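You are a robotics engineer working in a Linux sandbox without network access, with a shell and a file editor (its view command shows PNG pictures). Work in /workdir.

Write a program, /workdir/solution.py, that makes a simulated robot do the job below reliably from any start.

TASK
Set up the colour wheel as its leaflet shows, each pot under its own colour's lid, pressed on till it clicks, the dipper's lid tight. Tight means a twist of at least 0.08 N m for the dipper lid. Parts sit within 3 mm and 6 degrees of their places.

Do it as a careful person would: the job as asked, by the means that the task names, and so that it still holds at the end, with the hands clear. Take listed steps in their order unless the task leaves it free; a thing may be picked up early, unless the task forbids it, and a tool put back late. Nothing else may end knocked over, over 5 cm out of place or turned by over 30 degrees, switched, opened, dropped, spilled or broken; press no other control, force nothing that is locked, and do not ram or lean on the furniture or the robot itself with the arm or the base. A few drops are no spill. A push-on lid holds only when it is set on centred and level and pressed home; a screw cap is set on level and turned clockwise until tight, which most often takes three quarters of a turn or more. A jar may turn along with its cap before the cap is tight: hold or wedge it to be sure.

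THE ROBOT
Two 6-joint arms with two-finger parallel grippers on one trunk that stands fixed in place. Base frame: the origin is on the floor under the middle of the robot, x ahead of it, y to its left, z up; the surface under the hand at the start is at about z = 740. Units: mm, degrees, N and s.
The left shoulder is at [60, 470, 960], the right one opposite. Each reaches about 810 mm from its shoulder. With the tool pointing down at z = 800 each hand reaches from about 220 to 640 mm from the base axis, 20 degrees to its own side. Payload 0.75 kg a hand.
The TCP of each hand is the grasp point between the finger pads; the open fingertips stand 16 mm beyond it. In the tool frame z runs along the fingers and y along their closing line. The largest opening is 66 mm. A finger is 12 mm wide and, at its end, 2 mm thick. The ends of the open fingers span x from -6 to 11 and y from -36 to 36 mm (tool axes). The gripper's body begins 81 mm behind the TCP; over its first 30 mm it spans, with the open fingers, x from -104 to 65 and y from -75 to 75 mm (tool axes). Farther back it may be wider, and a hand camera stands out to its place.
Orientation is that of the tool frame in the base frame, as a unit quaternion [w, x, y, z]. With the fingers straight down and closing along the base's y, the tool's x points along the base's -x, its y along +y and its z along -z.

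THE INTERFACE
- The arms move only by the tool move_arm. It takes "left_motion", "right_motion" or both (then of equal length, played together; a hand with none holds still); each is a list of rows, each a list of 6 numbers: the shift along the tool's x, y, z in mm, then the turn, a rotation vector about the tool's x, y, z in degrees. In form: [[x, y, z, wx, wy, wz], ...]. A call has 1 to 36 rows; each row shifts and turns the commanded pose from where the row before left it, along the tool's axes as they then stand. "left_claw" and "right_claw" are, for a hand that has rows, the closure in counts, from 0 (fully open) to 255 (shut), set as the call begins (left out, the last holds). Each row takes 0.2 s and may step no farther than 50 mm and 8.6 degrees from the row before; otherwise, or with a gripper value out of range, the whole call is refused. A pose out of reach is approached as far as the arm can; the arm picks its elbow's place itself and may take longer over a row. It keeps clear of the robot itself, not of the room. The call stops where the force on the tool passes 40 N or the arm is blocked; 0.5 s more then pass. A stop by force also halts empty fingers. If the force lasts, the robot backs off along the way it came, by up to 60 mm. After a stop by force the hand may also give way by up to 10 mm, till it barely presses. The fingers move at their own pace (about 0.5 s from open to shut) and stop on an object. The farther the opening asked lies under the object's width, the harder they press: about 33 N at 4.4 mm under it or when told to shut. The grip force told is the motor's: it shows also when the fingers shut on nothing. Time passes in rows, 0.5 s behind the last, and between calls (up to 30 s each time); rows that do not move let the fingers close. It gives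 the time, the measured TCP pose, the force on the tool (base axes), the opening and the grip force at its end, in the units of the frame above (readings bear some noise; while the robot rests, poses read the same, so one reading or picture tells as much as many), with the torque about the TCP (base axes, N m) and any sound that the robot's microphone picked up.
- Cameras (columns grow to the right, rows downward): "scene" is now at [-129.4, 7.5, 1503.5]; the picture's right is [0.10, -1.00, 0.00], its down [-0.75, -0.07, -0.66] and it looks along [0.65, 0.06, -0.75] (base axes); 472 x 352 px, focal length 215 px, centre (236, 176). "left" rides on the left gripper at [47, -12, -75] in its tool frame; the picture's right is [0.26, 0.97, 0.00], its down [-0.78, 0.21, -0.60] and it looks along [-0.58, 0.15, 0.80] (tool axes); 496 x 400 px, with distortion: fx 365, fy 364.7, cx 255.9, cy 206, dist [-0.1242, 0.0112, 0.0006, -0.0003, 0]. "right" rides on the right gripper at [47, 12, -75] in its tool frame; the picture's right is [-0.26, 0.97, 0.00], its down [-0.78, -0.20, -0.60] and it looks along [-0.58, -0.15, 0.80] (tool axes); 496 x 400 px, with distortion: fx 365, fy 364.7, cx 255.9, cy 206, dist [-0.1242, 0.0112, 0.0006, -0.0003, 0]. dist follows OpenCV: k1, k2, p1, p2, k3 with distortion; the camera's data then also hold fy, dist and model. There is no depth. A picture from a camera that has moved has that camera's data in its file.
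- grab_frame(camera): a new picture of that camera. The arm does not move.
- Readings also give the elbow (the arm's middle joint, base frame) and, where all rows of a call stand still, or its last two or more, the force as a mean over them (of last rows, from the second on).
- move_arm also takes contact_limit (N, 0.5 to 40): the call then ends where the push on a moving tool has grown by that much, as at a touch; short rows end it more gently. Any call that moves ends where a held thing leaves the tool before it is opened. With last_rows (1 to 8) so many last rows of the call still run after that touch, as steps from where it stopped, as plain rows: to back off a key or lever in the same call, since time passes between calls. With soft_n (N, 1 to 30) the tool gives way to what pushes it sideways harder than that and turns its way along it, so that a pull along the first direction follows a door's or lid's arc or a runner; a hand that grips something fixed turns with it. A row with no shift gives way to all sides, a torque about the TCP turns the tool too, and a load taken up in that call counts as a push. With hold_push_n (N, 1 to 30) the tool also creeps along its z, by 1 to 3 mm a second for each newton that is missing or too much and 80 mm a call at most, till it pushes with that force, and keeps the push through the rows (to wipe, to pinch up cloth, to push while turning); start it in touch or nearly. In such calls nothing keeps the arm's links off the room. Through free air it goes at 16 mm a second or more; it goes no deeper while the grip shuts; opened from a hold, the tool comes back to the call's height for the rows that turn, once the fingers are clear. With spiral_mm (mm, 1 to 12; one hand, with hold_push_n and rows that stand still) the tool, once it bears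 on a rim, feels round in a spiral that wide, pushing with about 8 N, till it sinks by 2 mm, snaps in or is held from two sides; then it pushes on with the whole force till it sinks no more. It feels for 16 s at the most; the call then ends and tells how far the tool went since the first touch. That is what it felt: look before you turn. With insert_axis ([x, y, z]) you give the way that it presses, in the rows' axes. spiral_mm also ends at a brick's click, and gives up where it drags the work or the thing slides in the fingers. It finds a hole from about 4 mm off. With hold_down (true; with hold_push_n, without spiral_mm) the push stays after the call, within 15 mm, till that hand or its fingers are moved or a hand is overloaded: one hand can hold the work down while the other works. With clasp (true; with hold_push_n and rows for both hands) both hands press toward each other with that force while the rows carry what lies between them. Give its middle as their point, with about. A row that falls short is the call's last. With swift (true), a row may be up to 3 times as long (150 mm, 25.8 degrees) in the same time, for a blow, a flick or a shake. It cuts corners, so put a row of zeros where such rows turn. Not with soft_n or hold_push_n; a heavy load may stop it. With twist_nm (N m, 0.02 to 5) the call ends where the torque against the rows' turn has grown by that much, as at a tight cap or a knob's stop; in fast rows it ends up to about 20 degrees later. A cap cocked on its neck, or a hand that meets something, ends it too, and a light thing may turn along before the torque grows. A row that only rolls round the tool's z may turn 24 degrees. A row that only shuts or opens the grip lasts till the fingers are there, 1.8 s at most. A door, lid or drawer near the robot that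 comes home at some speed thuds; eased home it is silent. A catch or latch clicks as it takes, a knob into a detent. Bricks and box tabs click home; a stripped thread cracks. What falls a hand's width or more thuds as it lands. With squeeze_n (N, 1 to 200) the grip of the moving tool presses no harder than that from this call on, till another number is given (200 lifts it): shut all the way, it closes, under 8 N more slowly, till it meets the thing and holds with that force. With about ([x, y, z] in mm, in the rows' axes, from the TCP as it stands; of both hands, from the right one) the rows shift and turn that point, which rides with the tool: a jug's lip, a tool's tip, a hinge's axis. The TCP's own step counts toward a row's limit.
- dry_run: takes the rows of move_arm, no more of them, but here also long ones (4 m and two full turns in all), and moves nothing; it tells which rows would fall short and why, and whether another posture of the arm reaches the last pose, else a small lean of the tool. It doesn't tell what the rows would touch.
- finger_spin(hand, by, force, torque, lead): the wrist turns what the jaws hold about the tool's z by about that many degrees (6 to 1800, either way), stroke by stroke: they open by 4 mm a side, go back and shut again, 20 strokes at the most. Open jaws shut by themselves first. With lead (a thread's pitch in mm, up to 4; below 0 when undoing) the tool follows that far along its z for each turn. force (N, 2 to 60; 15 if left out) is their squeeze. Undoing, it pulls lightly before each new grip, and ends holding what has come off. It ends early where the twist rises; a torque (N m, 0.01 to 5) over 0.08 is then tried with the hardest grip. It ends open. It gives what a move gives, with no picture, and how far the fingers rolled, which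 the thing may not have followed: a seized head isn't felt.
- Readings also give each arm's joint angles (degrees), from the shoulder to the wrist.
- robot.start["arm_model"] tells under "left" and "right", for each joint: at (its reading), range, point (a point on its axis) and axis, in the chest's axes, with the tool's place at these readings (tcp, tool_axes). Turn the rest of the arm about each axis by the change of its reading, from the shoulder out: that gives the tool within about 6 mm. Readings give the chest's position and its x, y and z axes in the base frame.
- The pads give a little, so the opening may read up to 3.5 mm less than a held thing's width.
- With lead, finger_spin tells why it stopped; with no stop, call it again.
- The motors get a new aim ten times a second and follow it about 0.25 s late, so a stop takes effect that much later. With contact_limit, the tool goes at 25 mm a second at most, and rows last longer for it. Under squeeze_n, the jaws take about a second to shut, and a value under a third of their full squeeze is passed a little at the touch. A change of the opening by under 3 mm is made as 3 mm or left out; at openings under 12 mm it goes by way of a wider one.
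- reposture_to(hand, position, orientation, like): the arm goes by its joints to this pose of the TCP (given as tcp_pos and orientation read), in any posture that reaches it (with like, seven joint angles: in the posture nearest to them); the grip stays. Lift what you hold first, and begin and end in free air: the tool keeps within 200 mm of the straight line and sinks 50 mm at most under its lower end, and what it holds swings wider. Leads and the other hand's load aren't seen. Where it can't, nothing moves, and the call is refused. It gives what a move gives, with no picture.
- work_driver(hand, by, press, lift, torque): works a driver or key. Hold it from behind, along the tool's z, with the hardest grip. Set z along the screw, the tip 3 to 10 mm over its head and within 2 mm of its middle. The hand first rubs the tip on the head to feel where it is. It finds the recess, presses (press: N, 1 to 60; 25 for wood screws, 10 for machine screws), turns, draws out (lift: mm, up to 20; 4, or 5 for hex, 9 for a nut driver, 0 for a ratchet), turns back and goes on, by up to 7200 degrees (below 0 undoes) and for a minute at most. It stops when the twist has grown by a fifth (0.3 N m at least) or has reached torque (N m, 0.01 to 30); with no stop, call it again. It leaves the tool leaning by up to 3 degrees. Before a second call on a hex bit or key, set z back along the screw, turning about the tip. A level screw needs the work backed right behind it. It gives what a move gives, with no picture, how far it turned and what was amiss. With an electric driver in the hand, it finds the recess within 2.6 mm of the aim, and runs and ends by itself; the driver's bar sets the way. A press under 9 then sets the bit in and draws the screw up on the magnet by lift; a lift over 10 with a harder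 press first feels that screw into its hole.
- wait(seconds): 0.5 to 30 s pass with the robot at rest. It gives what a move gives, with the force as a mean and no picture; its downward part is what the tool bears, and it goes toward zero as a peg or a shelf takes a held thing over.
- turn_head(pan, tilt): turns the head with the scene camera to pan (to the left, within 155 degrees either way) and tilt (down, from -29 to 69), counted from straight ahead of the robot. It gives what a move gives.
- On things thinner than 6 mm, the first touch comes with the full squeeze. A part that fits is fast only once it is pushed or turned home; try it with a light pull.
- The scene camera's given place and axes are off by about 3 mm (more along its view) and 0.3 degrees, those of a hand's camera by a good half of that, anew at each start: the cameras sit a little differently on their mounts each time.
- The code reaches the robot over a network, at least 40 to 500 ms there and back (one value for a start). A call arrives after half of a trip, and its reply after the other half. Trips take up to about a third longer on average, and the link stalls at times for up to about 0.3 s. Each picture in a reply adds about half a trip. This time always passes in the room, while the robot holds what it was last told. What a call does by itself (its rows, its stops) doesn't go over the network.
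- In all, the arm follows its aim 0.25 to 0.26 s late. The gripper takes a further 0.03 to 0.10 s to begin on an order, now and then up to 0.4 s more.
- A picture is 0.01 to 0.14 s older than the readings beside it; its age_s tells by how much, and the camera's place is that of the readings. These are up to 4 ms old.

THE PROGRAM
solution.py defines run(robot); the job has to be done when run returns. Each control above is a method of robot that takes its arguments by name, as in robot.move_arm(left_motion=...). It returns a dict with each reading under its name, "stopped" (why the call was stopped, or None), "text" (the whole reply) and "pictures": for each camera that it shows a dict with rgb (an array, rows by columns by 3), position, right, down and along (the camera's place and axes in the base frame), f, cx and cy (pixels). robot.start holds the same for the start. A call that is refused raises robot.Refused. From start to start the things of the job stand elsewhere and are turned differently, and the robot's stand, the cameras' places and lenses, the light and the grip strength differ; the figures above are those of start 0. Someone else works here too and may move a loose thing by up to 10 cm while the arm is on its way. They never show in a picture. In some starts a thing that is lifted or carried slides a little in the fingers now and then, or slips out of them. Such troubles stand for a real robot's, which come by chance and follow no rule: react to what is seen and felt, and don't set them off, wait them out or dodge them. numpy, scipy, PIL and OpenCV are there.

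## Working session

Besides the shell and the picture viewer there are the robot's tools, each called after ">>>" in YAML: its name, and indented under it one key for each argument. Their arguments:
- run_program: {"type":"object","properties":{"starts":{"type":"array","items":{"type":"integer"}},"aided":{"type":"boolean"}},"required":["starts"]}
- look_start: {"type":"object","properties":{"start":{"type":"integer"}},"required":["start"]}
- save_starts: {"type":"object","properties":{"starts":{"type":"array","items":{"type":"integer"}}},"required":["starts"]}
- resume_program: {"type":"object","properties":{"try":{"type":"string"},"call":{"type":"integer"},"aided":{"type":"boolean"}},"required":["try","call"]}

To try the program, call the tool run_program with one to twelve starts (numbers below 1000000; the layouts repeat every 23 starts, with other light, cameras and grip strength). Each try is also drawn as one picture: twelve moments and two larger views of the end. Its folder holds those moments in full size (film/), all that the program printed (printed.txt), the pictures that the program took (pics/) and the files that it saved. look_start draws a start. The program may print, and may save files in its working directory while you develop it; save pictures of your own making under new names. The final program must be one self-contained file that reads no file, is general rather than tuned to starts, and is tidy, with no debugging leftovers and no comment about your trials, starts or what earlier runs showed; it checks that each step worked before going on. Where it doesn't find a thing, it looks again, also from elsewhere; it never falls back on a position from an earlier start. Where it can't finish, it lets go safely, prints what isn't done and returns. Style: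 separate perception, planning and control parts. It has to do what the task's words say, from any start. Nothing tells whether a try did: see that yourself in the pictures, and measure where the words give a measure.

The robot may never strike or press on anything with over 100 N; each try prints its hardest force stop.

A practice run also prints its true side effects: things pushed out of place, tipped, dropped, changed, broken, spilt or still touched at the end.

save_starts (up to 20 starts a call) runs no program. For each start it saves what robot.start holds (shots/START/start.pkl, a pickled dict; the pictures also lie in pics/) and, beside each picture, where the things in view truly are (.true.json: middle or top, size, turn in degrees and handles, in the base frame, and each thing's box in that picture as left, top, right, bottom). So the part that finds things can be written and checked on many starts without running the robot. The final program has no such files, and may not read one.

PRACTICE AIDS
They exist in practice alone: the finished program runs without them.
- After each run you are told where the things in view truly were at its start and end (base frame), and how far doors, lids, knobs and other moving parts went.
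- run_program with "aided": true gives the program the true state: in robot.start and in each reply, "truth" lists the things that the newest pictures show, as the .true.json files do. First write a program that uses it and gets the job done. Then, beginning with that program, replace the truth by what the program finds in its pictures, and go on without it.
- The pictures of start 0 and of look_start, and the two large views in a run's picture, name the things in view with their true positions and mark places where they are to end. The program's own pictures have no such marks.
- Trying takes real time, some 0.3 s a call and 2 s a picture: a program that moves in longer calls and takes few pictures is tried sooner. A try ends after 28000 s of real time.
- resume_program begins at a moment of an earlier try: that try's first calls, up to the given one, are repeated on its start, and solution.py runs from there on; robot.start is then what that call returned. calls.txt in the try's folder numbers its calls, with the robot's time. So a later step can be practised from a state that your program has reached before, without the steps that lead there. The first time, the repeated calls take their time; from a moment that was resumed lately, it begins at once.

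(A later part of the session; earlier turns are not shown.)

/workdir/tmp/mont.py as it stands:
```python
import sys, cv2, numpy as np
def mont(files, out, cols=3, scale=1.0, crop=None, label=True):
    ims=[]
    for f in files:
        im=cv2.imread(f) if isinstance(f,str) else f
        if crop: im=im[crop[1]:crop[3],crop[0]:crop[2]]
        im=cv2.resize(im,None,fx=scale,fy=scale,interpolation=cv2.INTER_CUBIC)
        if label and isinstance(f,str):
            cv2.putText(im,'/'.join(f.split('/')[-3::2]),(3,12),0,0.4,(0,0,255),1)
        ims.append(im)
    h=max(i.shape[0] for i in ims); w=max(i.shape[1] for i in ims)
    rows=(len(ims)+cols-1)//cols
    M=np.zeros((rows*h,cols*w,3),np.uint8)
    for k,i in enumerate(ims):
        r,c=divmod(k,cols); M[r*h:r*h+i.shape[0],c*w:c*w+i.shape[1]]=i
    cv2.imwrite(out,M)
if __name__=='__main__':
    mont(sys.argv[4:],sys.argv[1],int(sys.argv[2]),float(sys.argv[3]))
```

```bash
cd /workdir && cat src/b_view.py
```

```text
# ======================================================================================
# Perception: pictures and edges
# ======================================================================================

def finger_line(line, side, opening, along):
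    """Tool-frame points at the fractions `along` of a line on one finger."""
    points = line[0] + np.asarray(along)[:, None] * (line[1] - line[0])
    return (points + [0.0, opening / 2, 0.0]) * [1.0, side, 1.0]


def camera_pose(picture):
    axes = np.array([picture["right"], picture["down"], picture["along"]], float).T
    return frame(nearest_rotation(axes), picture["position"])


class View:
    """A picture together with the pose of its camera."""

    def __init__(self, picture, pose):
        self.image = np.asarray(picture["rgb"], np.float32)
        self.focal = np.array([picture["f"], picture.get("fy", picture["f"])], float)
        self.centre = np.array([picture["cx"], picture["cy"]], float) - 0.5
        self.distortion = np.array(picture.get("dist", np.zeros(5)), float)
        self.pose = pose
        self.open = np.ones(self.image.shape[:2], np.float32)

    @property
    def eye(self):
        return self.pose[:3, 3]

    def project(self, points):
        local = (points - self.eye) @ self.pose[:3, :3]
        depth = np.maximum(local[..., 2], 1e-3)
        x, y = local[..., 0] / depth, local[..., 1] / depth
        k1, k2, p1, p2, k3 = self.distortion
        r2 = np.minimum(x * x + y * y, 2.5)
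        gain = 1 + r2 * (k1 + r2 * (k2 + r2 * k3))
        bent = np.stack([x * gain + 2 * p1 * x * y + p2 * (r2 + 2 * x * x),
                         y * gain + 2 * p2 * x * y + p1 * (r2 + 2 * y * y)], -1)
        return np.clip(bent * self.focal + self.centre, -1e4, 1e4)

    def rays(self, pixels):
        """Unit directions, in base axes, of the lines of sight through the pixels."""
        pixels = np.asarray(pixels, float)
        matrix = np.diag([*self.focal, 1.0])
        matrix[:2, 2] = self.centre
        flat = cv2.undistortPointsIter(pixels.reshape(-1, 1, 2), matrix, self.distortion,
                                       None, None, (3, 30, 1e-9)).reshape(pixels.shape)
        return unit(np.concatenate([flat, np.ones_like(flat[..., :1])], -1)) @ self.pose[:3, :3].T

    def on_level(self, pixels, z):
        rays = self.rays(pixels)
        return self.eye + rays * (z - self.eye[2]) / np.minimum(rays[..., 2:], -1e-3)

    def sample(self, pixels, layer=None):
        """Values of the picture, or of a layer of its size, at a list or grid of pixels."""
        grid = np.asarray(pixels, np.float32)
        if grid.ndim == 2:
            return self.sample(grid[None], layer)[0]
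        return cv2.remap(self.image if layer is None else layer, grid[..., 0], grid[..., 1],
                         cv2.INTER_LINEAR, borderMode=cv2.BORDER_CONSTANT)

    def shows(self, points):
        return self.sample(self.project(points), self.open) > 0.99

    def without(self, bodies):
        """This view with the convex outlines of some sets of points marked as covered."""
        other = copy.copy(self)
        other.open = self.open.copy()
        for points in bodies:
            if ((points - self.eye) @ self.pose[:3, 2]).min() > 20:
                hull = cv2.convexHull(np.round(self.project(points)).astype(np.int32))
                cv2.fillConvexPoly(other.open, hull, 0.0)
                cv2.polylines(other.open, [hull], True, 0.0, 3)
        return other

    def hide_fingers(self, tool, opening):
        for side in (-1, 1):
            outline = np.vstack([finger_line(FINGER_FRONT, side, opening, np.linspace(2.8, 0, 12)),
                                 finger_line(FINGER_TIP, side, opening, [1.0, 0.0]),
                                 finger_line(FINGER_BACK, side, opening, np.linspace(0, 1.6, 12))])
            pixels = self.project(apply(tool, outline))
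            corner = [pixels[0, 0] + side * 500, pixels[-1, 1] + 500]
            polygon = np.round(np.vstack([pixels, corner])).astype(np.int32)
            cv2.fillPoly(self.open, [polygon], 0.0)
            cv2.polylines(self.open, [polygon], True, 0.0, 5)


def warmth(colours):
    """High on bright wood, low on the grey mat."""
    return 1.5 * np.log(colours[..., 0] + 10) - np.log(colours[..., 2] + 10)


class Overhead:
    """A view redrawn as from straight above, on a square grid round a centre and on its level."""

    def __init__(self, view, centre, half, pitch):
        self.pitch, self.centre = pitch, centre
        self.grid = self.offsets(half) + centre
        pixels = view.project(self.grid)
        self.colours = view.sample(pixels)
        self.seen = (view.sample(pixels, view.open) > 0.99).astype(np.float32)

    def offsets(self, half):
        count = int(half / self.pitch)
        x, y = np.meshgrid(*[np.arange(-count, count + 1) * self.pitch] * 2, indexing="ij")
        return np.stack([x, y, np.zeros_like(x)], -1)

    def mean(self, layer, zone):
        """A layer's mean over a zone round each point, and the share of the zone in view."""
        kernel = (zone / zone.sum()).astype(np.float32)
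        total, cover = (cv2.filter2D(a.astype(np.float32), -1, kernel, borderType=cv2.BORDER_CONSTANT)
                        for a in (layer * self.seen, self.seen))
        return total / (cover + 1e-3), cover

    def contrast(self, layer, high, low, least=1.0):
        """How much a layer is higher in one zone than in another; it fades where less than the
        share `least` of them is in view."""
        (first, first_cover), (second, second_cover) = self.mean(layer, high), self.mean(layer, low)
        return (first - second) * np.clip(np.minimum(first_cover, second_cover) / least, 0, 1) ** 4

    def roundness(self, inner, outer):
        """How well edges run along a ring round each point, from -1 to 1."""
        colours = cv2.GaussianBlur(np.log(self.colours + 10), (0, 0), 0.7)
        slope = np.gradient(colours, axis=0) + 1j * np.gradient(colours, axis=1)
        edges = (slope ** 2).sum(2) / ((np.abs(slope) ** 2).sum(2) + 0.003) * cv2.erode(self.seen, np.ones((7, 7)))
        offsets = self.offsets(outer) @ [1, 1j, 0]
        zone = (np.abs(offsets) > inner) & (np.abs(offsets) < outer)
        kernel = zone * np.exp(2j * np.angle(offsets)) / zone.sum()
        return sum(cv2.filter2D(part(edges).astype(np.float32), -1, part(kernel).astype(np.float32),
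                                borderType=cv2.BORDER_CONSTANT) for part in (np.real, np.imag))

    def peak(self, layer, reach=np.inf):
        """A layer's highest value within reach of the centre, and its place."""
        layer = np.where(np.abs(self.grid - self.centre).max(2) <= reach, layer, -np.inf)
        index = np.unravel_index(layer.argmax(), layer.shape)
        return layer[index], self.grid[index]


DARKER, BRIGHTER, WHITER, WARMER, ANY = range(5)


class Outline:
    """Edges expected on a body, in its own frame: points, the edges' directions there, the
    way across them, and how the picture changes when going that way."""

    def __init__(self):
        self.points, self.along, self.across = np.zeros((3, 0, 3))
        self.change = np.zeros(0, int)

    def add(self, points, along, across, change):
        self.points = np.vstack([self.points, points])
        self.along = np.vstack([self.along, np.broadcast_to(along, points.shape)])
        self.across = np.vstack([self.across, np.broadcast_to(across, points.shape)])
        self.change = np.r_[self.change, np.full(len(points), change)]
        return self

    def add_circle(self, centre, radius, count, change, keep=None):
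        points, outward = ring(radius, count)
        if keep is not None:
            points, outward = points[keep(outward)], outward[keep(outward)]
        return self.add(points + centre, np.cross(UP, outward), outward, change)


def find_edges(view, pose, outline, span):
    """Looks up to `span` pixels across each point of a posed outline for its edge.
    Gives the edges' pixels, their normals, which were in view and which were found."""
    points = apply(pose, outline.points)
    pixels = view.project(points)
    along = view.project(points + 0.05 * unit(outline.along) @ pose[:3, :3].T) - pixels
    across = view.project(points + 0.05 * outline.across @ pose[:3, :3].T) - pixels
    normals = unit(along[:, ::-1] * [1, -1])
    normals *= np.where((normals * across).sum(1) < 0, -1, 1)[:, None]
    offsets = np.arange(-span - 3, span + 3.1, 0.5)
    probes = pixels[:, None] + offsets[None, :, None] * normals[:, None]
    clear = view.sample(probes, view.open) > 0.99
    slope = 2 * gaussian_filter1d(view.sample(probes), 2, axis=1, order=1)
    inside = view.sample(pixels - 3 * normals)
    lacking = inside.max(1, keepdims=True) - inside + 1.0
    whitening = (slope * (lacking / lacking.sum(1, keepdims=True))[:, None]).sum(2)
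    choices = [-slope.mean(2), slope.mean(2), whitening, slope[..., 0] - slope[..., 2], np.sqrt((slope ** 2).mean(2))]
    strength = np.choose(outline.change[:, None], choices)
    before, middle, after = strength[:, 5:-7], strength[:, 6:-6], strength[:, 7:-5]
    peak = (middle >= before) & (middle > after) & (middle > 2.0) & clear[:, 3:-9] & clear[:, 9:-3]
    enough = np.maximum(8.0, 0.5 * np.where(peak, middle, 0).max(1, keepdims=True))
    score = np.where(peak, np.minimum(middle, enough) * np.exp(-(offsets[6:-6] / span) ** 2), 0)
    best = score.argmax(1)
    a, b, c = (s[np.arange(len(best)), best] for s in (before, middle, after))
    distance = offsets[best + 6] + 0.25 * np.clip((a - c) / np.minimum(a - 2 * b + c, -1e-6), -2, 2)
    in_view = clear[:, len(offsets) // 2]
    return pixels + distance[:, None] * normals, normals, in_view, in_view & (score.max(1) > 0)


class Fit:
    """A fitted pose, with how many outline points were in view and how many lay on edges."""

    def __init__(self, pose, in_view, matched):
        self.pose, self.in_view, self.matched = pose, in_view, matched

    @property
    def share(self):
        return self.matched / max(self.in_view, 1)


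def fit_outline(views, pose, outline, spans, doubt, prior=None, slack=0.8):
    """Fits a body's pose to the edges in one or more views, searching ever closer.
    `doubt` is the spread of the prior pose: shifts and turns along the base axes.
    `outline` may be a function of the view and the pose, for edges that depend on them.
    An edge within `slack` pixels of its place counts as a match."""
    prior = pose if prior is None else prior
    stiffness = np.diag(1 / np.square(doubt))
    in_view, errors = 0, np.zeros(0)
    for span in spans:
        sightings, in_view = [], 0
        for view in views:
            shape = outline(view, pose) if callable(outline) else outline
            pixels, normals, visible, found = find_edges(view, pose, shape, span)
            sightings.append((view, shape.points[found], pixels[found], normals[found]))
            in_view += visible.sum()

        def misfit(trial):
            return np.concatenate([((view.project(apply(trial, points)) - pixels) * normals).sum(1)
                                   for view, points, pixels, normals in sightings])

        scale = max(0.75 * slack, span / 3)
        for _ in range(3):
            errors = misfit(pose)
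            slopes = np.stack([(misfit(nudged(pose, step)) - errors) / step.sum()
                               for step in np.diag([0.01] * 3 + [1e-4] * 3)], 1)
            weights = 1 / (1 + (errors / scale) ** 2) ** 2 / (2 * scale) ** 2
            pull = slopes.T @ (weights * errors) + stiffness @ step_between(prior, pose)
            pose = nudged(pose, -np.linalg.solve(slopes.T @ (slopes * weights[:, None]) + stiffness, pull))
        errors = misfit(pose)
    return Fit(pose, in_view, int((np.abs(errors) < slack).sum()))


def doubt_of(level, height, tilt, spin):
    """Spread of a pose: mm sideways and in height, degrees of tilt and of spin."""
    return np.array([level, level, height, rad(tilt), rad(tilt), rad(spin)])


def locate_camera(pictures, mount):
    """The camera's pose on the hand, from the fingers' outline in its (picture, opening)s."""
    views = {View(picture, mount): opening for picture, opening in pictures}

    def fingers(view, _):
        outline = Outline()
        for side in (-1, 1):
            for line, ends, across in ((FINGER_TIP, (0.2, 0.8), (0, -side, 1)),
                                       (FINGER_BACK, (0, 1), (-1, -side, 0)),
                                       (FINGER_FRONT, (0, 1), (1, 0, 1))):
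                points = finger_line(line, side, views[view], np.linspace(*ends, 8))
                outline.add(points, points[1] - points[0], across, BRIGHTER)
        return outline

    fit = fit_outline(list(views), np.eye(4), fingers, (16, 10, 6, 3, 2), doubt_of(3, 3, 0.01, 0.01))
    return inverse(fit.pose) @ mount


# ======================================================================================
# Perception: the mat and the wheel
# ======================================================================================

def search_mat(view, centre):
    """The pose of the grey mat, which lies under the given point, on the wooden table."""
    plan = Overhead(view, np.r_[centre[:2], MAT_Z], 800, 6.0)
    best = (-np.inf, None)
    for spin in rad(np.arange(-12, 13, 2)):
        off = (np.abs(plan.offsets(480) @ turn_z(spin))[..., :2] - MAT_HALF).max(2)
        score, place = plan.peak(plan.contrast(warmth(plan.colours), abs(off - 14) < 12, abs(off + 14) < 12, 0.5), 300)
        best = max(best, (score, frame(turn_z(spin), place)), key=lambda found: found[0])
    return best[1]


def mat_outline():
    outline = Outline()
    for outward in direction(np.arange(4) * np.pi / 2):
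        along = np.cross(UP, outward)
        spread = np.abs(along[:2]) @ MAT_HALF - 15
        outline.add(outward * np.r_[MAT_HALF, 0.0] + np.arange(-spread, spread, 12)[:, None] * along, along, outward, WARMER)
    return outline


def well_direction(colour):
    """Direction of a colour's well in the wheel's frame, whose x points at the yellow dot."""
    return direction(-COLOURS.index(colour) * np.pi / 4)


def wheel_outline(empty_wells=COLOURS, empty_socket=True, dots=True):
    outline = Outline().add_circle(0.0, WHEEL_RADIUS, 160, DARKER)
    for colour in empty_wells:
        outline.add_circle(WELL_RING * well_direction(colour), WELL_RADIUS, 36, BRIGHTER)
    for colour in DOTTED if dots else ():
        outline.add_circle(DOT_RING * well_direction(colour), DOT_RADIUS, 20, ANY)
    for normal in direction(np.pi / 6 + np.arange(6 if empty_socket else 0) * np.pi / 3):
        along = np.cross(UP, normal)
        outline.add(SOCKET_APOTHEM * normal + np.linspace(-11, 11, 10)[:, None] * along,
                    along, normal, BRIGHTER)
    return outline


def search_wheel(view, guess, reach, empty_wells=COLOURS):
    """Finds the bright wheel and its dark wells within `reach` of a guessed pose and within a
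    sixteenth of a turn.  Gives its pose and its contrast, about 1 at best."""
    plan = Overhead(view, guess[:3, 3], reach + WHEEL_RADIUS + 14, 1.5)
    light = np.log(plan.colours.mean(2) + 10)
    wood = (plan.colours[..., 0] > 1.15 * plan.colours[..., 2]).astype(np.float32)
    radius = np.linalg.norm(plan.offsets(23), axis=2)
    well = (np.tanh(2 * plan.contrast(light, abs(radius - 20) < 2.5, radius < 14))
            * plan.mean(wood, radius < 22.5)[0] ** 4)
    radius = np.linalg.norm(plan.offsets(WHEEL_RADIUS + 14), axis=2) - WHEEL_RADIUS
    rim = np.tanh(4 * plan.contrast(warmth(plan.colours), abs(radius + 7) < 5, abs(radius - 8) < 5, least=0.3))
    best = (-np.inf, guess)
    for spin in rad(np.arange(-21, 24, 3)):
        rotation = turn_z(spin) @ guess[:3, :3]
        shifts = [np.round(WELL_RING / plan.pitch * rotation @ well_direction(c)).astype(int) for c in empty_wells]
        total = (3 * rim + sum(np.roll(well, -shift[:2], (0, 1)) for shift in shifts)) / (3 + len(shifts))
        score, place = plan.peak(total - 0.02 * abs(spin), reach)
        best = max(best, (score, frame(rotation, place)), key=lambda found: found[0])
    return best[1], best[0]


def orient_wheel(views, pose):
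    """Turns a wheel pose by eighths so that its x points at the yellow dot."""
    spots = np.vstack([np.zeros((1, 3)), ring(2.5, 6)[0]])
    tints = np.zeros((8, 3))
    for view in views:
        for index, colour in enumerate(COLOURS):
            dot = apply(pose, DOT_RING * well_direction(colour) + spots)
            wood = apply(pose, DOT_RING * turn_z(0.2) @ well_direction(colour) + spots)
            if view.shows(np.vstack([dot, wood])).all():
                dot, wood = (np.log(view.sample(view.project(p)).mean(0) + 10) for p in (dot, wood))
                tints[index] += dot - wood
    tints -= tints.mean(1, keepdims=True)
    expected = {"yellow": (0.3, 0.5, -0.8), "red": (0.8, -0.6, -0.2), "blue": (-0.6, -0.2, 0.8)}
    scores = [sum(tints[(COLOURS.index(colour) + k) % 8] @ expected[colour] for colour in DOTTED)
              for k in range(8)]
    return pose @ frame(turn_z(-np.argmax(scores) * np.pi / 4), 0.0)


def sight_bare_wheel(view, guess, oriented):
    """The empty wheel's pose as a camera sees it whose own pose is far from sure; None if it
    isn't there.  Unless the guess is `oriented`, its turn is found from the dots."""
    doubt = doubt_of(10, 10, 5, 5)
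    pose, contrast = search_wheel(view, guess, 140)
    if contrast < 0.3:
        return None
    pose = fit_outline([view], pose, wheel_outline(empty_socket=False, dots=False), (14, 10, 6, 4), doubt).pose
    fit = fit_outline([view], pose if oriented else orient_wheel([view], pose), wheel_outline(), (8, 5, 3, 2), doubt)
    return fit.pose if fit.matched > 120 and fit.share > 0.55 else None


ArmModel = namedtuple("ArmModel", "chain mount sightings")
ARM_DOUBT = np.r_[rad([1.0, 0.6, 0.6, 2.5, 2.0, 4.0]), [1.5] * 3, 1.2, 1.2, 0.4, [0.3] * 3, rad([0.2] * 3)]


def fit_arms(models, wheel):
    """Fits the errors of one arm or both to their sightings of the wheel, each being joint angles
    and the wheel's pose as seen from the camera.  Gives each arm's true chain and camera mount,
    the wheel's pose and the greatest misfit in mm."""
    spread = np.r_[doubt_of(30, 0.2, 0.05, 10), np.tile(ARM_DOUBT, len(models))]
    weights = np.outer([2.5 / max(1.0, np.linalg.norm(seen[:3, 3]) / 200)
                        for model in models for _, seen in model.sightings], [1, 1, 1, 150, 150, 150])

    def unpack(scaled):
        errors = scaled * spread
        return ([(model.chain.corrected(own[:12]), nudged(model.mount, own[12:]))
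                 for model, own in zip(models, errors[6:].reshape(len(models), -1))], nudged(wheel, errors[:6]))

    def steps(scaled):
        truths, true_wheel = unpack(scaled)
        return np.array([step_between(true_wheel, chain.pose(angles) @ mount @ seen)
                         for model, (chain, mount) in zip(models, truths) for angles, seen in model.sightings])

    best = least_squares(lambda scaled: np.r_[scaled, (steps(scaled) * weights).ravel()], np.zeros(len(spread)),
                         method="lm", xtol=1e-4, ftol=1e-4).x
    return (*unpack(best), np.abs(steps(best)[:, :3]).max())
```

```bash
cd /workdir && cat dev/hook.py dev/rec.py dev/resume.py dev/build.sh tmp/sum.py tmp/calls.py; ls tmp runs
```

```text
import sys, time, pickle, functools, traceback
sys.path.insert(0, '/workdir/dev')
from rec import Rec
np.set_printoptions(precision=1, suppress=True, linewidth=200)
TAG = ['']
ROBOT = [None]
TRACE = open('trace.txt', 'w', buffering=1)
DEPTH = [0]
def log(*a): print('%4d' % ROBOT[0].n, ' ' * DEPTH[0], *a, file=TRACE)
_view = Arm.view
def _logged_view(self, picture=None):
    v = _view(self, picture)
    self.robot.note(TAG[0] or sys._getframe(1).f_code.co_name, hand=self.hand, camera=v.pose, tool=self.pose, opening=self.opening)
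    return v
Arm.view = _logged_view

def part_named(name):
    if name == 'water dipper': return THE_DIPPER
    if name == 'dipper lid': return THE_CAP
    w = name.split()
    if name.endswith('paint pot'): return Part(POT, w[0])
    if name.endswith('pot lid'): return Part(LID, w[0])

def true_pose(e):
    p = part_named(e['name']); t = rad(e['tilt']); ax = np.array([-np.sin(t), 0, np.cos(t)])
    c = np.array(e['centre'], float)
    if t < 0.05: return frame(turn_z(rad(e['yaw'])), [c[0], c[1], e['foot_top_z'][0] + p.kind.height])
    return stance(c + ax * p.kind.height / 2, ax)

def show(x):
    if isinstance(x, Arm): return x.hand[0].upper()
    if isinstance(x, Part): return str(x)
    if isinstance(x, Kind): return x.name
    if isinstance(x, Move): return 'Move(%.1f %s lean %s goal %s)' % (x.cost, show(x.arm), x.arm and round(np.degrees(np.arccos(-x.grasp[2, 2])) * np.sign(x.grasp[2, 0] * -1)), show(x.goal))
    if isinstance(x, np.ndarray) and x.shape == (4, 4): return '%s<%.1f@%.0f' % (x[:3, 3], np.degrees(tilt_of(x)), np.degrees(heading(x[:3, 2])))
    if isinstance(x, (float, np.floating)): return '%.2f' % x
    if isinstance(x, tuple): return '(' + ' '.join(show(y) for y in x) + ')'
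    if isinstance(x, (View, Table, list, Scout)): return ''
    return str(x)

def truth_of(part):
    return [(e['centre'], e['tilt'], e['yaw']) for e in ROBOT[0].truth or [] if part_named(e['name']) == part]

def traced(f, enter=True):
    @functools.wraps(f)
    def g(*a, **k):
        head = f.__name__ + ' ' + ' '.join(filter(None, (show(x) for x in a)))
        if enter: log('>', head); DEPTH[0] += 1
        try: r = f(*a, **k)
        finally: DEPTH[0] -= enter
        log('<', f.__name__ if enter else head, '=', show(r), *(truth_of(a[1]) if f.__name__ == 'recognise' else ()))
        return r
    return g

for name in ('install', 'carry', 'make_room', 'seat', 'set_down', 'screw', 'press', 'survey', 'calibrate_both', 'drag_wheel', 'review', 'turn_over'):
    if hasattr(Job, name): setattr(Job, name, traced(getattr(Job, name)))
for name in ('pick', 'hover', 'lower', 'wiggle', 'inspect', 'stroke', 'find_wheel', 'locate', 'locate_foot', 'check_seat', 'let_go'):
    if hasattr(Job, name): setattr(Job, name, traced(getattr(Job, name), False))
recognise, orient_dipper = traced(recognise, False), traced(orient_dipper, False)
Arm.settle = traced(Arm.settle, False)
_plan_move = plan_move
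def plan_move(arms, table, part, direct=True):
    m = _plan_move(arms, table, part, direct); log('plan', str(part), show(table.loose[part]), show(m)); return m
_take = Arm._take
def _logged_take(self, reply):
    _take(self, reply)
    if reply.get('stopped') or reply.get('heard'): log('!!', self.hand, reply.get('stopped'), reply.get('heard'), self.pose[:3, 3], reply[self.hand + '_force'], reply[self.hand + '_moment'], self.opening)
Arm._take = _logged_take
_update = Scout.update_wheel
def _logged_update(self, *a, **k):
    old = self.table.wheel; ok = _update(self, *a, **k)
    log('wheel', ok, step_between(old, self.table.wheel)[:3], '%.1f' % np.degrees(step_between(old, self.table.wheel)[5])); return ok
Scout.update_wheel = _logged_update

def snapshot(job):
    state = {k: v for k, v in job.__dict__.items() if k not in ('robot', 'arms', 'out', 'table')}
    arms = [{k: (v.__dict__ if isinstance(v, Chain) else v) for k, v in a.__dict__.items() if k not in ('robot', 'reply', 'load')} for a in job.arms]
    t = job.table
    return dict(arms=arms, out=[a.hand for a in job.out], done=[STEPS.index(p) for p in job.done], mat=t.mat, wheel=t.wheel,
                loose={STEPS.index(p): v for p, v in t.loose.items()}, seated={STEPS.index(p): v for p, v in t.seated.items()})
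_carry = Job.carry
def _saved_carry(self, part, *a, **k):
    self.robot.note('state', part=STEPS.index(part), state=snapshot(self)); return _carry(self, part, *a, **k)
Job.carry = _saved_carry

_run = run
def run(robot):
    ROBOT[0] = robot = Rec(robot)
    t0 = time.process_time()
    try: _run(robot)
    except Exception: log(traceback.format_exc()); print(traceback.format_exc()[-600:])
    print('calls', robot.n, 'cpu %.0f' % (time.process_time() - t0))
import pickle, cv2, numpy as np, sys, time
class Rec:
    """Records every call and reply to log.pkl (stream of pickles)."""
    def __init__(s,robot):
        s._r=robot; s.start=robot.start; s.Refused=robot.Refused; s.f=open('log.pkl','wb'); s.n=0; s.truth=robot.start.get('truth')
        s.dump(dict(call='start',reply=s.pack(robot.start)))
    def pack(s,r):
        r=dict(r); r['pictures']={k:{**p,'rgb':cv2.imencode('.png',np.asarray(p['rgb']))[1]} for k,p in (r.get('pictures') or {}).items()}; return r
    def dump(s,e): pickle.dump(e,s.f); s.f.flush()
    def note(s,tag,**k): s.dump(dict(call='note',tag=tag,n=s.n,**k))
    def __getattr__(s,name):
        def f(**k):
            r=getattr(s._r,name)(**k); s.n+=1; s.truth=r.get('truth',s.truth); s.dump(dict(call=name,args=k,reply=s.pack(r),n=s.n)); return r
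        return f
def load(path):
    out=[]
    with open(path+'/log.pkl','rb') as f:
        while True:
            try: out.append(pickle.load(f))
            except EOFError: return out
def pic(e,h=None):
    P=e['reply']['pictures']; p=P[h] if h else next(iter(P.values())); return {**p,'rgb':cv2.imdecode(p['rgb'],1)}

import sys
sys.path.insert(0, '/workdir/dev')
from rec import load, pic
def rebuild(robot, run, call):
    """The job as it was at a call of an earlier try (table as at the last snapshot before it)."""
    L = [e for e in load('/workdir/runs/' + run) if e.get('n', 0) <= call]
    st = dict(L[0]['reply']); st['pictures'] = {k: pic(L[0], k) for k in st['pictures']}
    class Proxy:
        start = st
        def __getattr__(s, name): return getattr(robot, name)
    job = Job(Proxy())
    S = [e for e in L if e['call'] == 'note' and e['tag'] == 'state'][-1]['state']
    for a, saved in zip(job.arms, S['arms']):
        for e in L:
            if e['call'] == 'move_arm' and a.hand + '_motion' in e['args']:
                for r in e['args'][a.hand + '_motion']: a.command = a.command @ frame(turn(rad(r[3:])), r[:3])
                a._take(e['reply'])
                if e['reply']['stopped']: a.command = a.read_chain.pose(a.angles)
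        c = saved['chain']; a.chain = Chain(c['shoulder'], c['lengths'], c['zeros'])
        a.mount, a.bias, a.play, a.heard = saved['mount'], saved['bias'], saved['play'], ''
    job.table = Table(S['mat'], S['wheel'])
    job.table.loose = {STEPS[k]: v for k, v in S['loose'].items()}
    job.table.seated = {STEPS[k]: v for k, v in S['seated'].items()}
    job.done = [STEPS[k] for k in S['done']]
    job.out = {a for a in job.arms if np.linalg.norm(a.pose[:3, 3] - parking(a)[:3, 3]) > 40}
    return job
#!/bin/bash
# build.sh [experiment.py ...]: joins the parts into dev/lib.py, and makes solution.py from it
cd /workdir; cat src/*.py > dev/lib.py
cp dev/lib.py solution.py
for f in "$@"; do cat dev/$f >> solution.py; done
python3 -m py_compile solution.py
import sys,re
def summ(run,parts=None):
    cur=None; out=[]
    for l in open('runs/%s/trace.txt'%run):
        n=l[:5].strip(); s=l[5:].strip()
        if s.startswith('> install'): out.append('\n%s %s:'%(n,s[10:]))
        elif s.startswith('plan'):
            m=re.search(r'Move\((\S+) (\S+) lean (\S+) goal (\S+)',s); out.append('P(%s,%s,%s%s)'%(m[1],m[2],m[3],'' if m[4].startswith('None') else ',via'))
        elif s.startswith('< lower'): out.append('low %s'%s.split('= ')[1])
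        elif s.startswith('< wiggle'): out.append('WIG %s'%s.split('= ')[1])
        elif s.startswith('< settle') and 0: out.append(s.split('= ')[1])
        elif s.startswith('< stroke'): out.append('s'+s.split('= ')[1][0])
        elif s.startswith('!!'): out.append('!'+' '.join(s.split()[2:5])[:30].replace('None ','').split('[')[0])
        elif re.match(r'< (pick|inspect|check_seat|press|screw|seat|locate_foot|review)',s) and s.endswith('False'): out.append(s.split()[1].upper()+'-NO')
        elif re.match(r'[<>] (find_wheel|make_room|drag_wheel|turn_over|review)',s) and not (s[0]=='<' and 'find_wheel' not in s): out.append(s.split()[1].upper())
        elif s.startswith('SLIP') or s.startswith('note'): out.append(s)
        elif 'Traceback' in l: out.append('CRASH')
    print(run,' '.join(out))
for r in sys.argv[1:]: summ(r)
from v import *
def calls(run,a,b):
    for e in load(run):
        if e.get('n') and a<=e['n']<=b and e['call']=='move_arm':
            r=e['reply']; h='left' if 'left_motion' in e['args'] else 'right'; rows=np.array(e['args'][h+'_motion'])
            print(e['n'],h[0],'t %.1f'%r['t'],len(rows),'sum',rows.sum(0).round(1),{k:v for k,v in e['args'].items() if 'motion' not in k},'pos',r[h+'_tcp_pos'],'F',r[h+'_force'],'M',r[h+'_moment'],'w',r[h+'_gripper_width'],r[h+'_gripper_force'],r['stopped'] or '',r.get('heard') or '')
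if __name__=='__main__': calls('runs/'+sys.argv[1],int(sys.argv[2]),int(sys.argv[3]))
runs:
003_start1
004_start0
005_start1
006_start10
006_start3
007_start0
008_start0
009_start0
010_start0
011_start0
012_start0
013_start0
014_start1
014_start10
014_start13
014_start20
014_start22
014_start7
014_start8
014_start9
015_start100
015_start101
015_start103
015_start105
015_start109
015_start112
015_start113
015_start114
015_start92
015_start99
016_start1
016_start2
017_start1
017_start10
017_start2
017_start3
017_start5
017_start6
018_start3
019_start10
020_start10

tmp:
a.png
an1.py
an2.py
an3.py
an4.py
an5.py
an6.py
an7.py
an8.py
b.png
c1.py
c2.py
calls.py
d1.py
d2.py
d3.py
data100.pkl
data101.pkl
data103.pkl
data105.pkl
data109.pkl
data112.pkl
data113.pkl
data114.pkl
data92.pkl
data99.pkl
e1.py
e10.py
e11.py
e2.py
e3.py
e4.py
e5.py
e6.py
e7.py
e8.py
e9.py
f1.py
f2.py
f3.py
f4.py
f5.py
f6.py
f7.py
h1.png
h1.py
h2.py
h3.png
h3.py
h4.png
h5.png
h5.py
h6.png
h6.py
h7.png
h7.py
h8.py
hy.py
hy2.py
hy3.py
hy4.py
k1.py
k2.py
l.txt
low.py
m1.py
med_left.png
med_right.png
mont.py
o1.txt
o2.txt
p1.py
p2.py
p3.py
p4.py
prof.pkl
rel.py
rim.pkl
s1.py
sum.py
t1.py
v.py
```

```bash
cd /workdir && cat tmp/v.py; python3 tmp/sum.py 017_start1 017_start2 017_start3 017_start5 017_start6 017_start10 | cut -c1-260 | head -120; ls runs/017_start2 runs/017_start2/film
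```

```text
import sys; sys.path.insert(0,'dev'); sys.path.insert(0,'tmp')
from lib import *
from rec import load,pic
from mont import mont
np.set_printoptions(precision=2,suppress=True,linewidth=220)
def shots(run):
    L=load(run); out=[]
    for p,e in zip(L,L[1:]):
        if e['call']=='note' and 'camera' in e and p['call']=='grab_frame':
            v=View(pic(p),e['camera']); v.tag=e['tag']; v.n=e['n']; v.note=e; v.truth=p['reply'].get('truth')
            if 'tool' in e: v.hide_fingers(e['tool'],e['opening']); v.tool=e['tool']
            out.append(v)
    return out
def crop(v,centre,half=70,scale=3,lines=(),label=None):
    c=np.round(v.project(np.array(centre,float)[None])[0]).astype(int)
    im=cv2.copyMakeBorder(v.image[...,::-1].astype(np.uint8),500,500,500,500,0)
    c=np.clip(c,-300,700)
    im=im[500+c[1]-half:500+c[1]+half,500+c[0]-half:500+c[0]+half]
    im=cv2.resize(im,None,fx=scale,fy=scale,interpolation=cv2.INTER_CUBIC)
    for pts in lines:
        for p in (v.project(pts)-c+half+0.5)*scale-0.5: cv2.circle(im,tuple(np.round(p*16).astype(int)),10,(0,0,255),-1,cv2.LINE_AA,4)
    if label: cv2.putText(im,label,(3,14),0,0.5,(0,0,255),1)
    return im
def part_named(name):
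    if name=='water dipper': return THE_DIPPER
    if name=='dipper lid': return THE_CAP
    w=name.split()
    if name.endswith('paint pot'): return Part(POT,w[0])
    if name.endswith('pot lid'): return Part(LID,w[0])
def true_pose(e):
    p=part_named(e['name']); t=rad(e['tilt']); ax=np.array([-np.sin(t),0,np.cos(t)])
    c=np.array(e['centre'],float)
    if t<0.05: return frame(turn_z(rad(e['yaw'])),[c[0],c[1],e['foot_top_z'][0]+p.kind.height])
    return stance(c+ax*p.kind.height/2,ax)
def layout(s):
    import json
    T={}
    for c in ('scene','left','right'):
        for e in json.load(open('shots/%d/pics/000_%s.true.json'%(s,c)))['things']: T[e['name']]=e
    w=T['colour wheel disc']
    t=Table(frame(np.eye(3),[550,w['centre'][1],752]),frame(turn_z(rad(w['yaw'])),[*w['centre'][:2],769]))
    for n,e in T.items():
        if part_named(n): t.loose[part_named(n)]=true_pose(e)
    return t
def data(s):
    import pickle
    D=pickle.load(open('tmp/data%d.pkl'%s,'rb')); out=[]
    for d in D['V']:
        v=View({**d['png'],'rgb':cv2.imdecode(d['png']['rgb'],1)},d['camera']); v.hide_fingers(d['tool'],d['opening'])
        v.tag,v.n,v.truth,v.tool,v.hand=d['tag'],d['n'],d['truth'],d['tool'],d['hand']; out.append(v)
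    T=[e for v in out for e in v.truth if 'disc' in e['name']][0]
    return out,Table(frame(np.eye(3),[D['wheel'][0,3]+550-T['centre'][0],D['wheel'][1,3],752]),D['wheel']),D
DS=(100,101,103,105,112,113,114,92,99,109)
def truths(v):
    return {part_named(e['name']):true_pose(e) for e in v.truth if part_named(e['name'])}
def offset(V,t):
    T=[e for v in V if v.tag=='survey' for e in v.truth if 'disc' in e['name']][0]
    return np.r_[t.wheel[:2,3]-T['centre'][:2],0]
def hsv(c):
    return cv2.cvtColor(np.asarray(c,np.float32).reshape(1,-1,3),cv2.COLOR_RGB2HSV)[0]
017_start1 FIND_WHEEL
017_start2 FIND_WHEEL 
90 dipper: P(0.1,L,16) low 7.31 WIG 4.19 
117 dipper lid: P(2.8,R,35) low 4.85 WIG 1.94 sF sF sF sF sF !stopped in row sT 
189 pink pot: P(1.3,L,27) low 10.10 WIG 0.89 
212 red pot: P(1.5,L,22) low 0.01 
230 orange pot: P(2.0,L,27) low -1.02 
255 yellow pot: P(1.8,L,22) low 8.78 WIG 0.38 
280 green pot: P(0.6,L,16) low 1.66 
305 teal pot: P(0.0,L,8) low 8.00 WIG 0.09 
329 blue pot: P(0.0,L,0) low 6.40 
352 purple pot: P(0.0,L,0) low -0.41 
371 green lid: P(4.0,R,8,via) low 0.16 P(0.0,L,16) low 7.46 WIG 3.18 !snap  
430 teal lid: P(4.0,R,8,via) low -0.32 P(0.0,L,8) low 2.99 !snap  
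488 blue lid: P(1.9,L,27) low 5.80 WIG 3.13 !snap  
529 purple lid: P(2.1,R,31) low 2.95 !snap  
553 pink lid: P(0.0,L,16) low 5.16 WIG 2.40 !snap  
594 red lid: P(0.6,R,22) low 2.21 !snap  
621 orange lid: P(3.9,R,31) low 1.58 !snap  
648 yellow lid: P(5.4,R,8,via) low 0.79 P(1.4,L,22) low 2.64 !snap 
017_start3 FIND_WHEEL 
80 dipper: P(2.2,L,31) low 2.08 
107 dipper lid: P(0.2,R,16) low 1.98 INSPECT-NO P(0.2,R,16) low 3.08 WIG 3.23 INSPECT-NO P(0.3,R,22) low 3.33 WIG 2.95 INSPECT-NO P(0.3,R,22) PICK-NO P(0.3,R,22) low 3.48 WIG 3.16 INSPECT-NO P(0.2,R,22) low 2.63 WIG 1.70 INSPECT-NO P(0.2,R,22) low 2.96 WIG 2.4
017_start5 FIND_WHEEL
017_start6 FIND_WHEEL 
80 dipper: P(4.0,L,8,via) low 0.12 P(0.0,R,8) low 0.67 
133 dipper lid: P(0.0,R,8) low 1.72 sF sF sF sF sF !stopped in row sT 
198 pink pot: P(4.3,R,35) low 0.82 
215 red pot: P(1.1,R,22) low 1.36 
239 orange pot: P(0.9,R,22) low 0.25 
257 yellow pot: P(4.0,L,8,via) low 0.83 P(0.0,R,16) low 7.99 WIG 0.47 
310 green pot: P(4.3,R,35) low 5.21 WIG -0.35 
339 teal pot: P(4.9,L,35) low 3.38 
357 blue pot: P(4.0,L,31) low 9.95 WIG 0.65 
387 purple pot: P(0.1,R,16) low -1.54 
408 green lid: P(1.8,R,22) low 2.41 !snap  
437 teal lid: P(0.2,R,16) low 2.48 !snap  
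463 blue lid: P(0.0,R,0) low 2.82 !snap  
489 purple lid: P(0.3,R,16) low 3.30 !snap  
521 pink lid: P(0.0,R,8) low 6.34 WIG 3.86 low 5.14 WIG 4.08 low 4.94 WIG 4.72 low 5.63 WIG 5.16 SEAT-NO low 3.26 P(0.0,R,16) low 3.15 !snap  
646 red lid: P(0.0,R,8) low 2.27 !snap  
673 orange lid: P(0.1,R,8) low 1.89 !snap  
704 yellow lid: P(1.4,R,16) low 5.74 WIG 3.52 !snap 
017_start10 FIND_WHEEL 
80 dipper: P(5.4,L,27,via) low -0.15 P(0.0,R,8) low -1.56 
137 dipper lid: P(0.0,R,16) low 1.99 sF sF sF sF sF sF !stopped in row sT 
212 pink pot: P(7.8,L,35,via) low 0.23 P(0.0,R,8) low 8.95 WIG 0.38 
255 red pot: P(4.0,L,8,via) low 1.65 P(0.0,R,8) low 0.87 
299 orange pot: P(4.3,L,16,via) low -0.29 P(0.0,R,16) low 8.86 WIG 6.86 low 7.76 WIG -0.77 
362 yellow pot: P(4.5,L,8,via) low 0.80 P(0.5,R,22) low 7.47 WIG 1.40 
415 green pot: P(5.1,L,8,via) low 2.82 P(1.1,R,22) low -0.05 
458 teal pot: P(1.1,R,16) low 10.41 WIG 0.86 
485 blue pot: P(1.8,L,22) low -0.89 
510 purple pot: P(1.7,R,27) low 8.79 WIG 1.75 
535 green lid: P(1.6,R,22) low 2.88 !snap  
563 teal lid: P(0.8,R,16) low 3.25 !snap  
597 blue lid: P(0.0,R,8) low 2.73 !snap  
626 purple lid: P(0.0,R,8) low 1.60 !snap  
658 pink lid: P(0.0,R,0) low 3.96 WIG 2.71 !snap  
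699 red lid: P(1.2,R,22) low 4.07 WIG 2.86 !snap  
740 orange lid: P(1.3,R,8) low 4.67 WIG 2.39 !snap  
777 yellow lid: P(1.6,R,22) low 2.70 !snap 
runs/017_start2:
calls.txt
film
film.png
log.pkl
pics
printed.txt
solution.py
trace.txt

runs/017_start2/film:
00_0s.png
01_36s.png
02_76s.png
03_120s.png
04_181s.png
05_252s.png
06_390s.png
07_535s.png
08_695s.png
09_812s.png
10_949s.png
11_1080s.png
```

```bash
cd /workdir && cat tmp/p4.py | head -40; cat tmp/h8.py | head -50; python3 tmp/calls.py 017_start3 113 124
```

```text
from v import *
import pickle, time, json, sys
class R: pass
r=R(); r.start=pickle.load(open('shots/0/start.pkl','rb'))
arms=[Arm(r,h) for h in HANDS]
def show(s,p,seated=False):
    t=layout(s); pose=t.loose[p]; print(s,p,pose[:3,3],t.wheel[:3,3])
    if seated:
        for q in STEPS[:STEPS.index(p)]: t.seated[q]=seat_of(q); t.loose.pop(q,None)
    for a in arms:
        print(a.hand,efforts(a,t,p,pose,range(len(LEANS))).min(1))
    a=arms[1]
    tool=pose@grasp_on(p.kind,rad(40),rad(45)); print(np.degrees(a.chain.solve(tool)),np.degrees(a.chain.solve(backed(tool,50))),room_round(t,p,tool),strain(a,tool))
show(11,Part(POT,'orange')); show(17,Part(LID,'purple'));show(17,Part(LID,'purple'),True)
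from v import *
import re
f=lambda t: np.array([float(x) for x in t.split()])
for run in ('runs/017_start6','runs/017_start10'):
    V={v.n:v for v in shots(run)}; lines=open(run+'/trace.txt').read().split('\n')
    for l,m in zip(lines,lines[1:]):
        if '< hover' in m and 'recognise' in l:
            n=int(l[:5]); v=V[n]; name=l.split('recognise ')[1].split(' [')[0]; part=[p for p in STEPS if str(p)==name][0]
            g=re.search(r'\[([^\]]*)\]<([\d.]+)@(-?\d+)',l); ax=turn_z(rad(float(g[3])))@turn_y(rad(float(g[2])))@UP; guess=stance(f(g[1]),ax)
            T=truths(v).get(part); tt=[e['tilt'] for e in v.truth if part_named(e['name'])==part]
            if part.kind is DIPPER: continue
            res=[]
            for sw in (0,10,-10,20,-20,32,-32):
                pinch=apply(v.tool,TIP-[0,0,part.kind.inset+2]); G=frame(turn(rad(sw)*v.tool[:3,1]),pinch)@shifted(guess,-pinch)
                fit=fit_part(v,part.kind,G,4.0,HELD_DOUBT); res.append((sw,round(fit.share,2),round(np.degrees(tilt_of(fit.pose)),1)))
                if sw==0: d=v.tool[:3,:3].T@(fit.pose[:3,3]-guess[:3,3])
            if res[0][1]<0.95 or (tt and tt[0]>1) or np.abs(d).max()>1.5: print(run[-2:],n,name,tt,d,res)
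113 r t 171.8 3 sum [ 6.6  6.4 18.  -0.1  0.  -0.7] {} pos [608.9, -332.0, 823.4] F [-0.4, -0.6, 1.3] M [-0.03, 0.05, 0.0] w 60.8 0.0  
115 r t 174.3 7 sum [-0.8 -8.3 46.9  0.2 -0.7  0.8] {} pos [618.4, -331.9, 775.4] F [-3.7, -0.3, 1.3] M [-0.03, 0.06, -0.01] w 60.8 0.0  
116 r t 175.1 1 sum [ 4.3 -0.8  1.6 -0.1  1.   0. ] {} pos [615.4, -333.4, 772.2] F [-6.2, -1.0, 1.0] M [0.01, -0.07, 0.03] w 60.8 0.0  
117 r t 176.1 1 sum [-6.7  8.3 -9.2 -0.3 -1.5 -0.7] {} pos [617.0, -331.5, 773.7] F [-2.8, -0.3, -0.7] M [-0.01, -0.02, -0.04] w 60.8 0.2  
118 r t 177.8 4 sum [0. 0. 0. 0. 0. 0.] {'squeeze_n': 200.0, 'right_claw': 255} pos [617.4, -330.4, 774.1] F [-1.2, -1.0, 0.5] M [0.01, -0.05, -0.02] w 47.5 27.1  
119 r t 179.6 6 sum [-21.3   2.5 -70.8  -0.3   0.1  -0.4] {} pos [615.3, -329.8, 838.6] F [0.4, 0.9, -2.4] M [-0.01, -0.04, -0.05] w 47.5 27.0  
120 r t 183.4 14 sum [ -5.4 307.2   1.1  -8.1   3.  -30. ] {} pos [517.3, -40.3, 866.6] F [2.0, 3.0, 1.0] M [-0.02, 0.03, -0.03] w 47.5 26.7  
122 r t 185.6 6 sum [17.6 -2.  35.2  0.4  0.3  1. ] {} pos [512.6, -42.7, 834.8] F [0.3, 0.6, 1.4] M [-0.02, 0.06, 0.0] w 47.5 26.5  
123 r t 186.5 1 sum [ 0.4  0.9 -0.5  0.2  0.4 -0.3] {} pos [510.5, -45.6, 830.4] F [-6.8, -6.2, -0.1] M [0.06, -0.04, -0.01] w 47.5 27.3  
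124 r t 187.4 1 sum [ -7.3   1.8 -11.6  -0.1  -1.6  -0.3] {} pos [510.6, -43.1, 831.9] F [-1.3, -2.7, -2.0] M [0.06, -0.02, -0.01] w 47.5 27.3  
```

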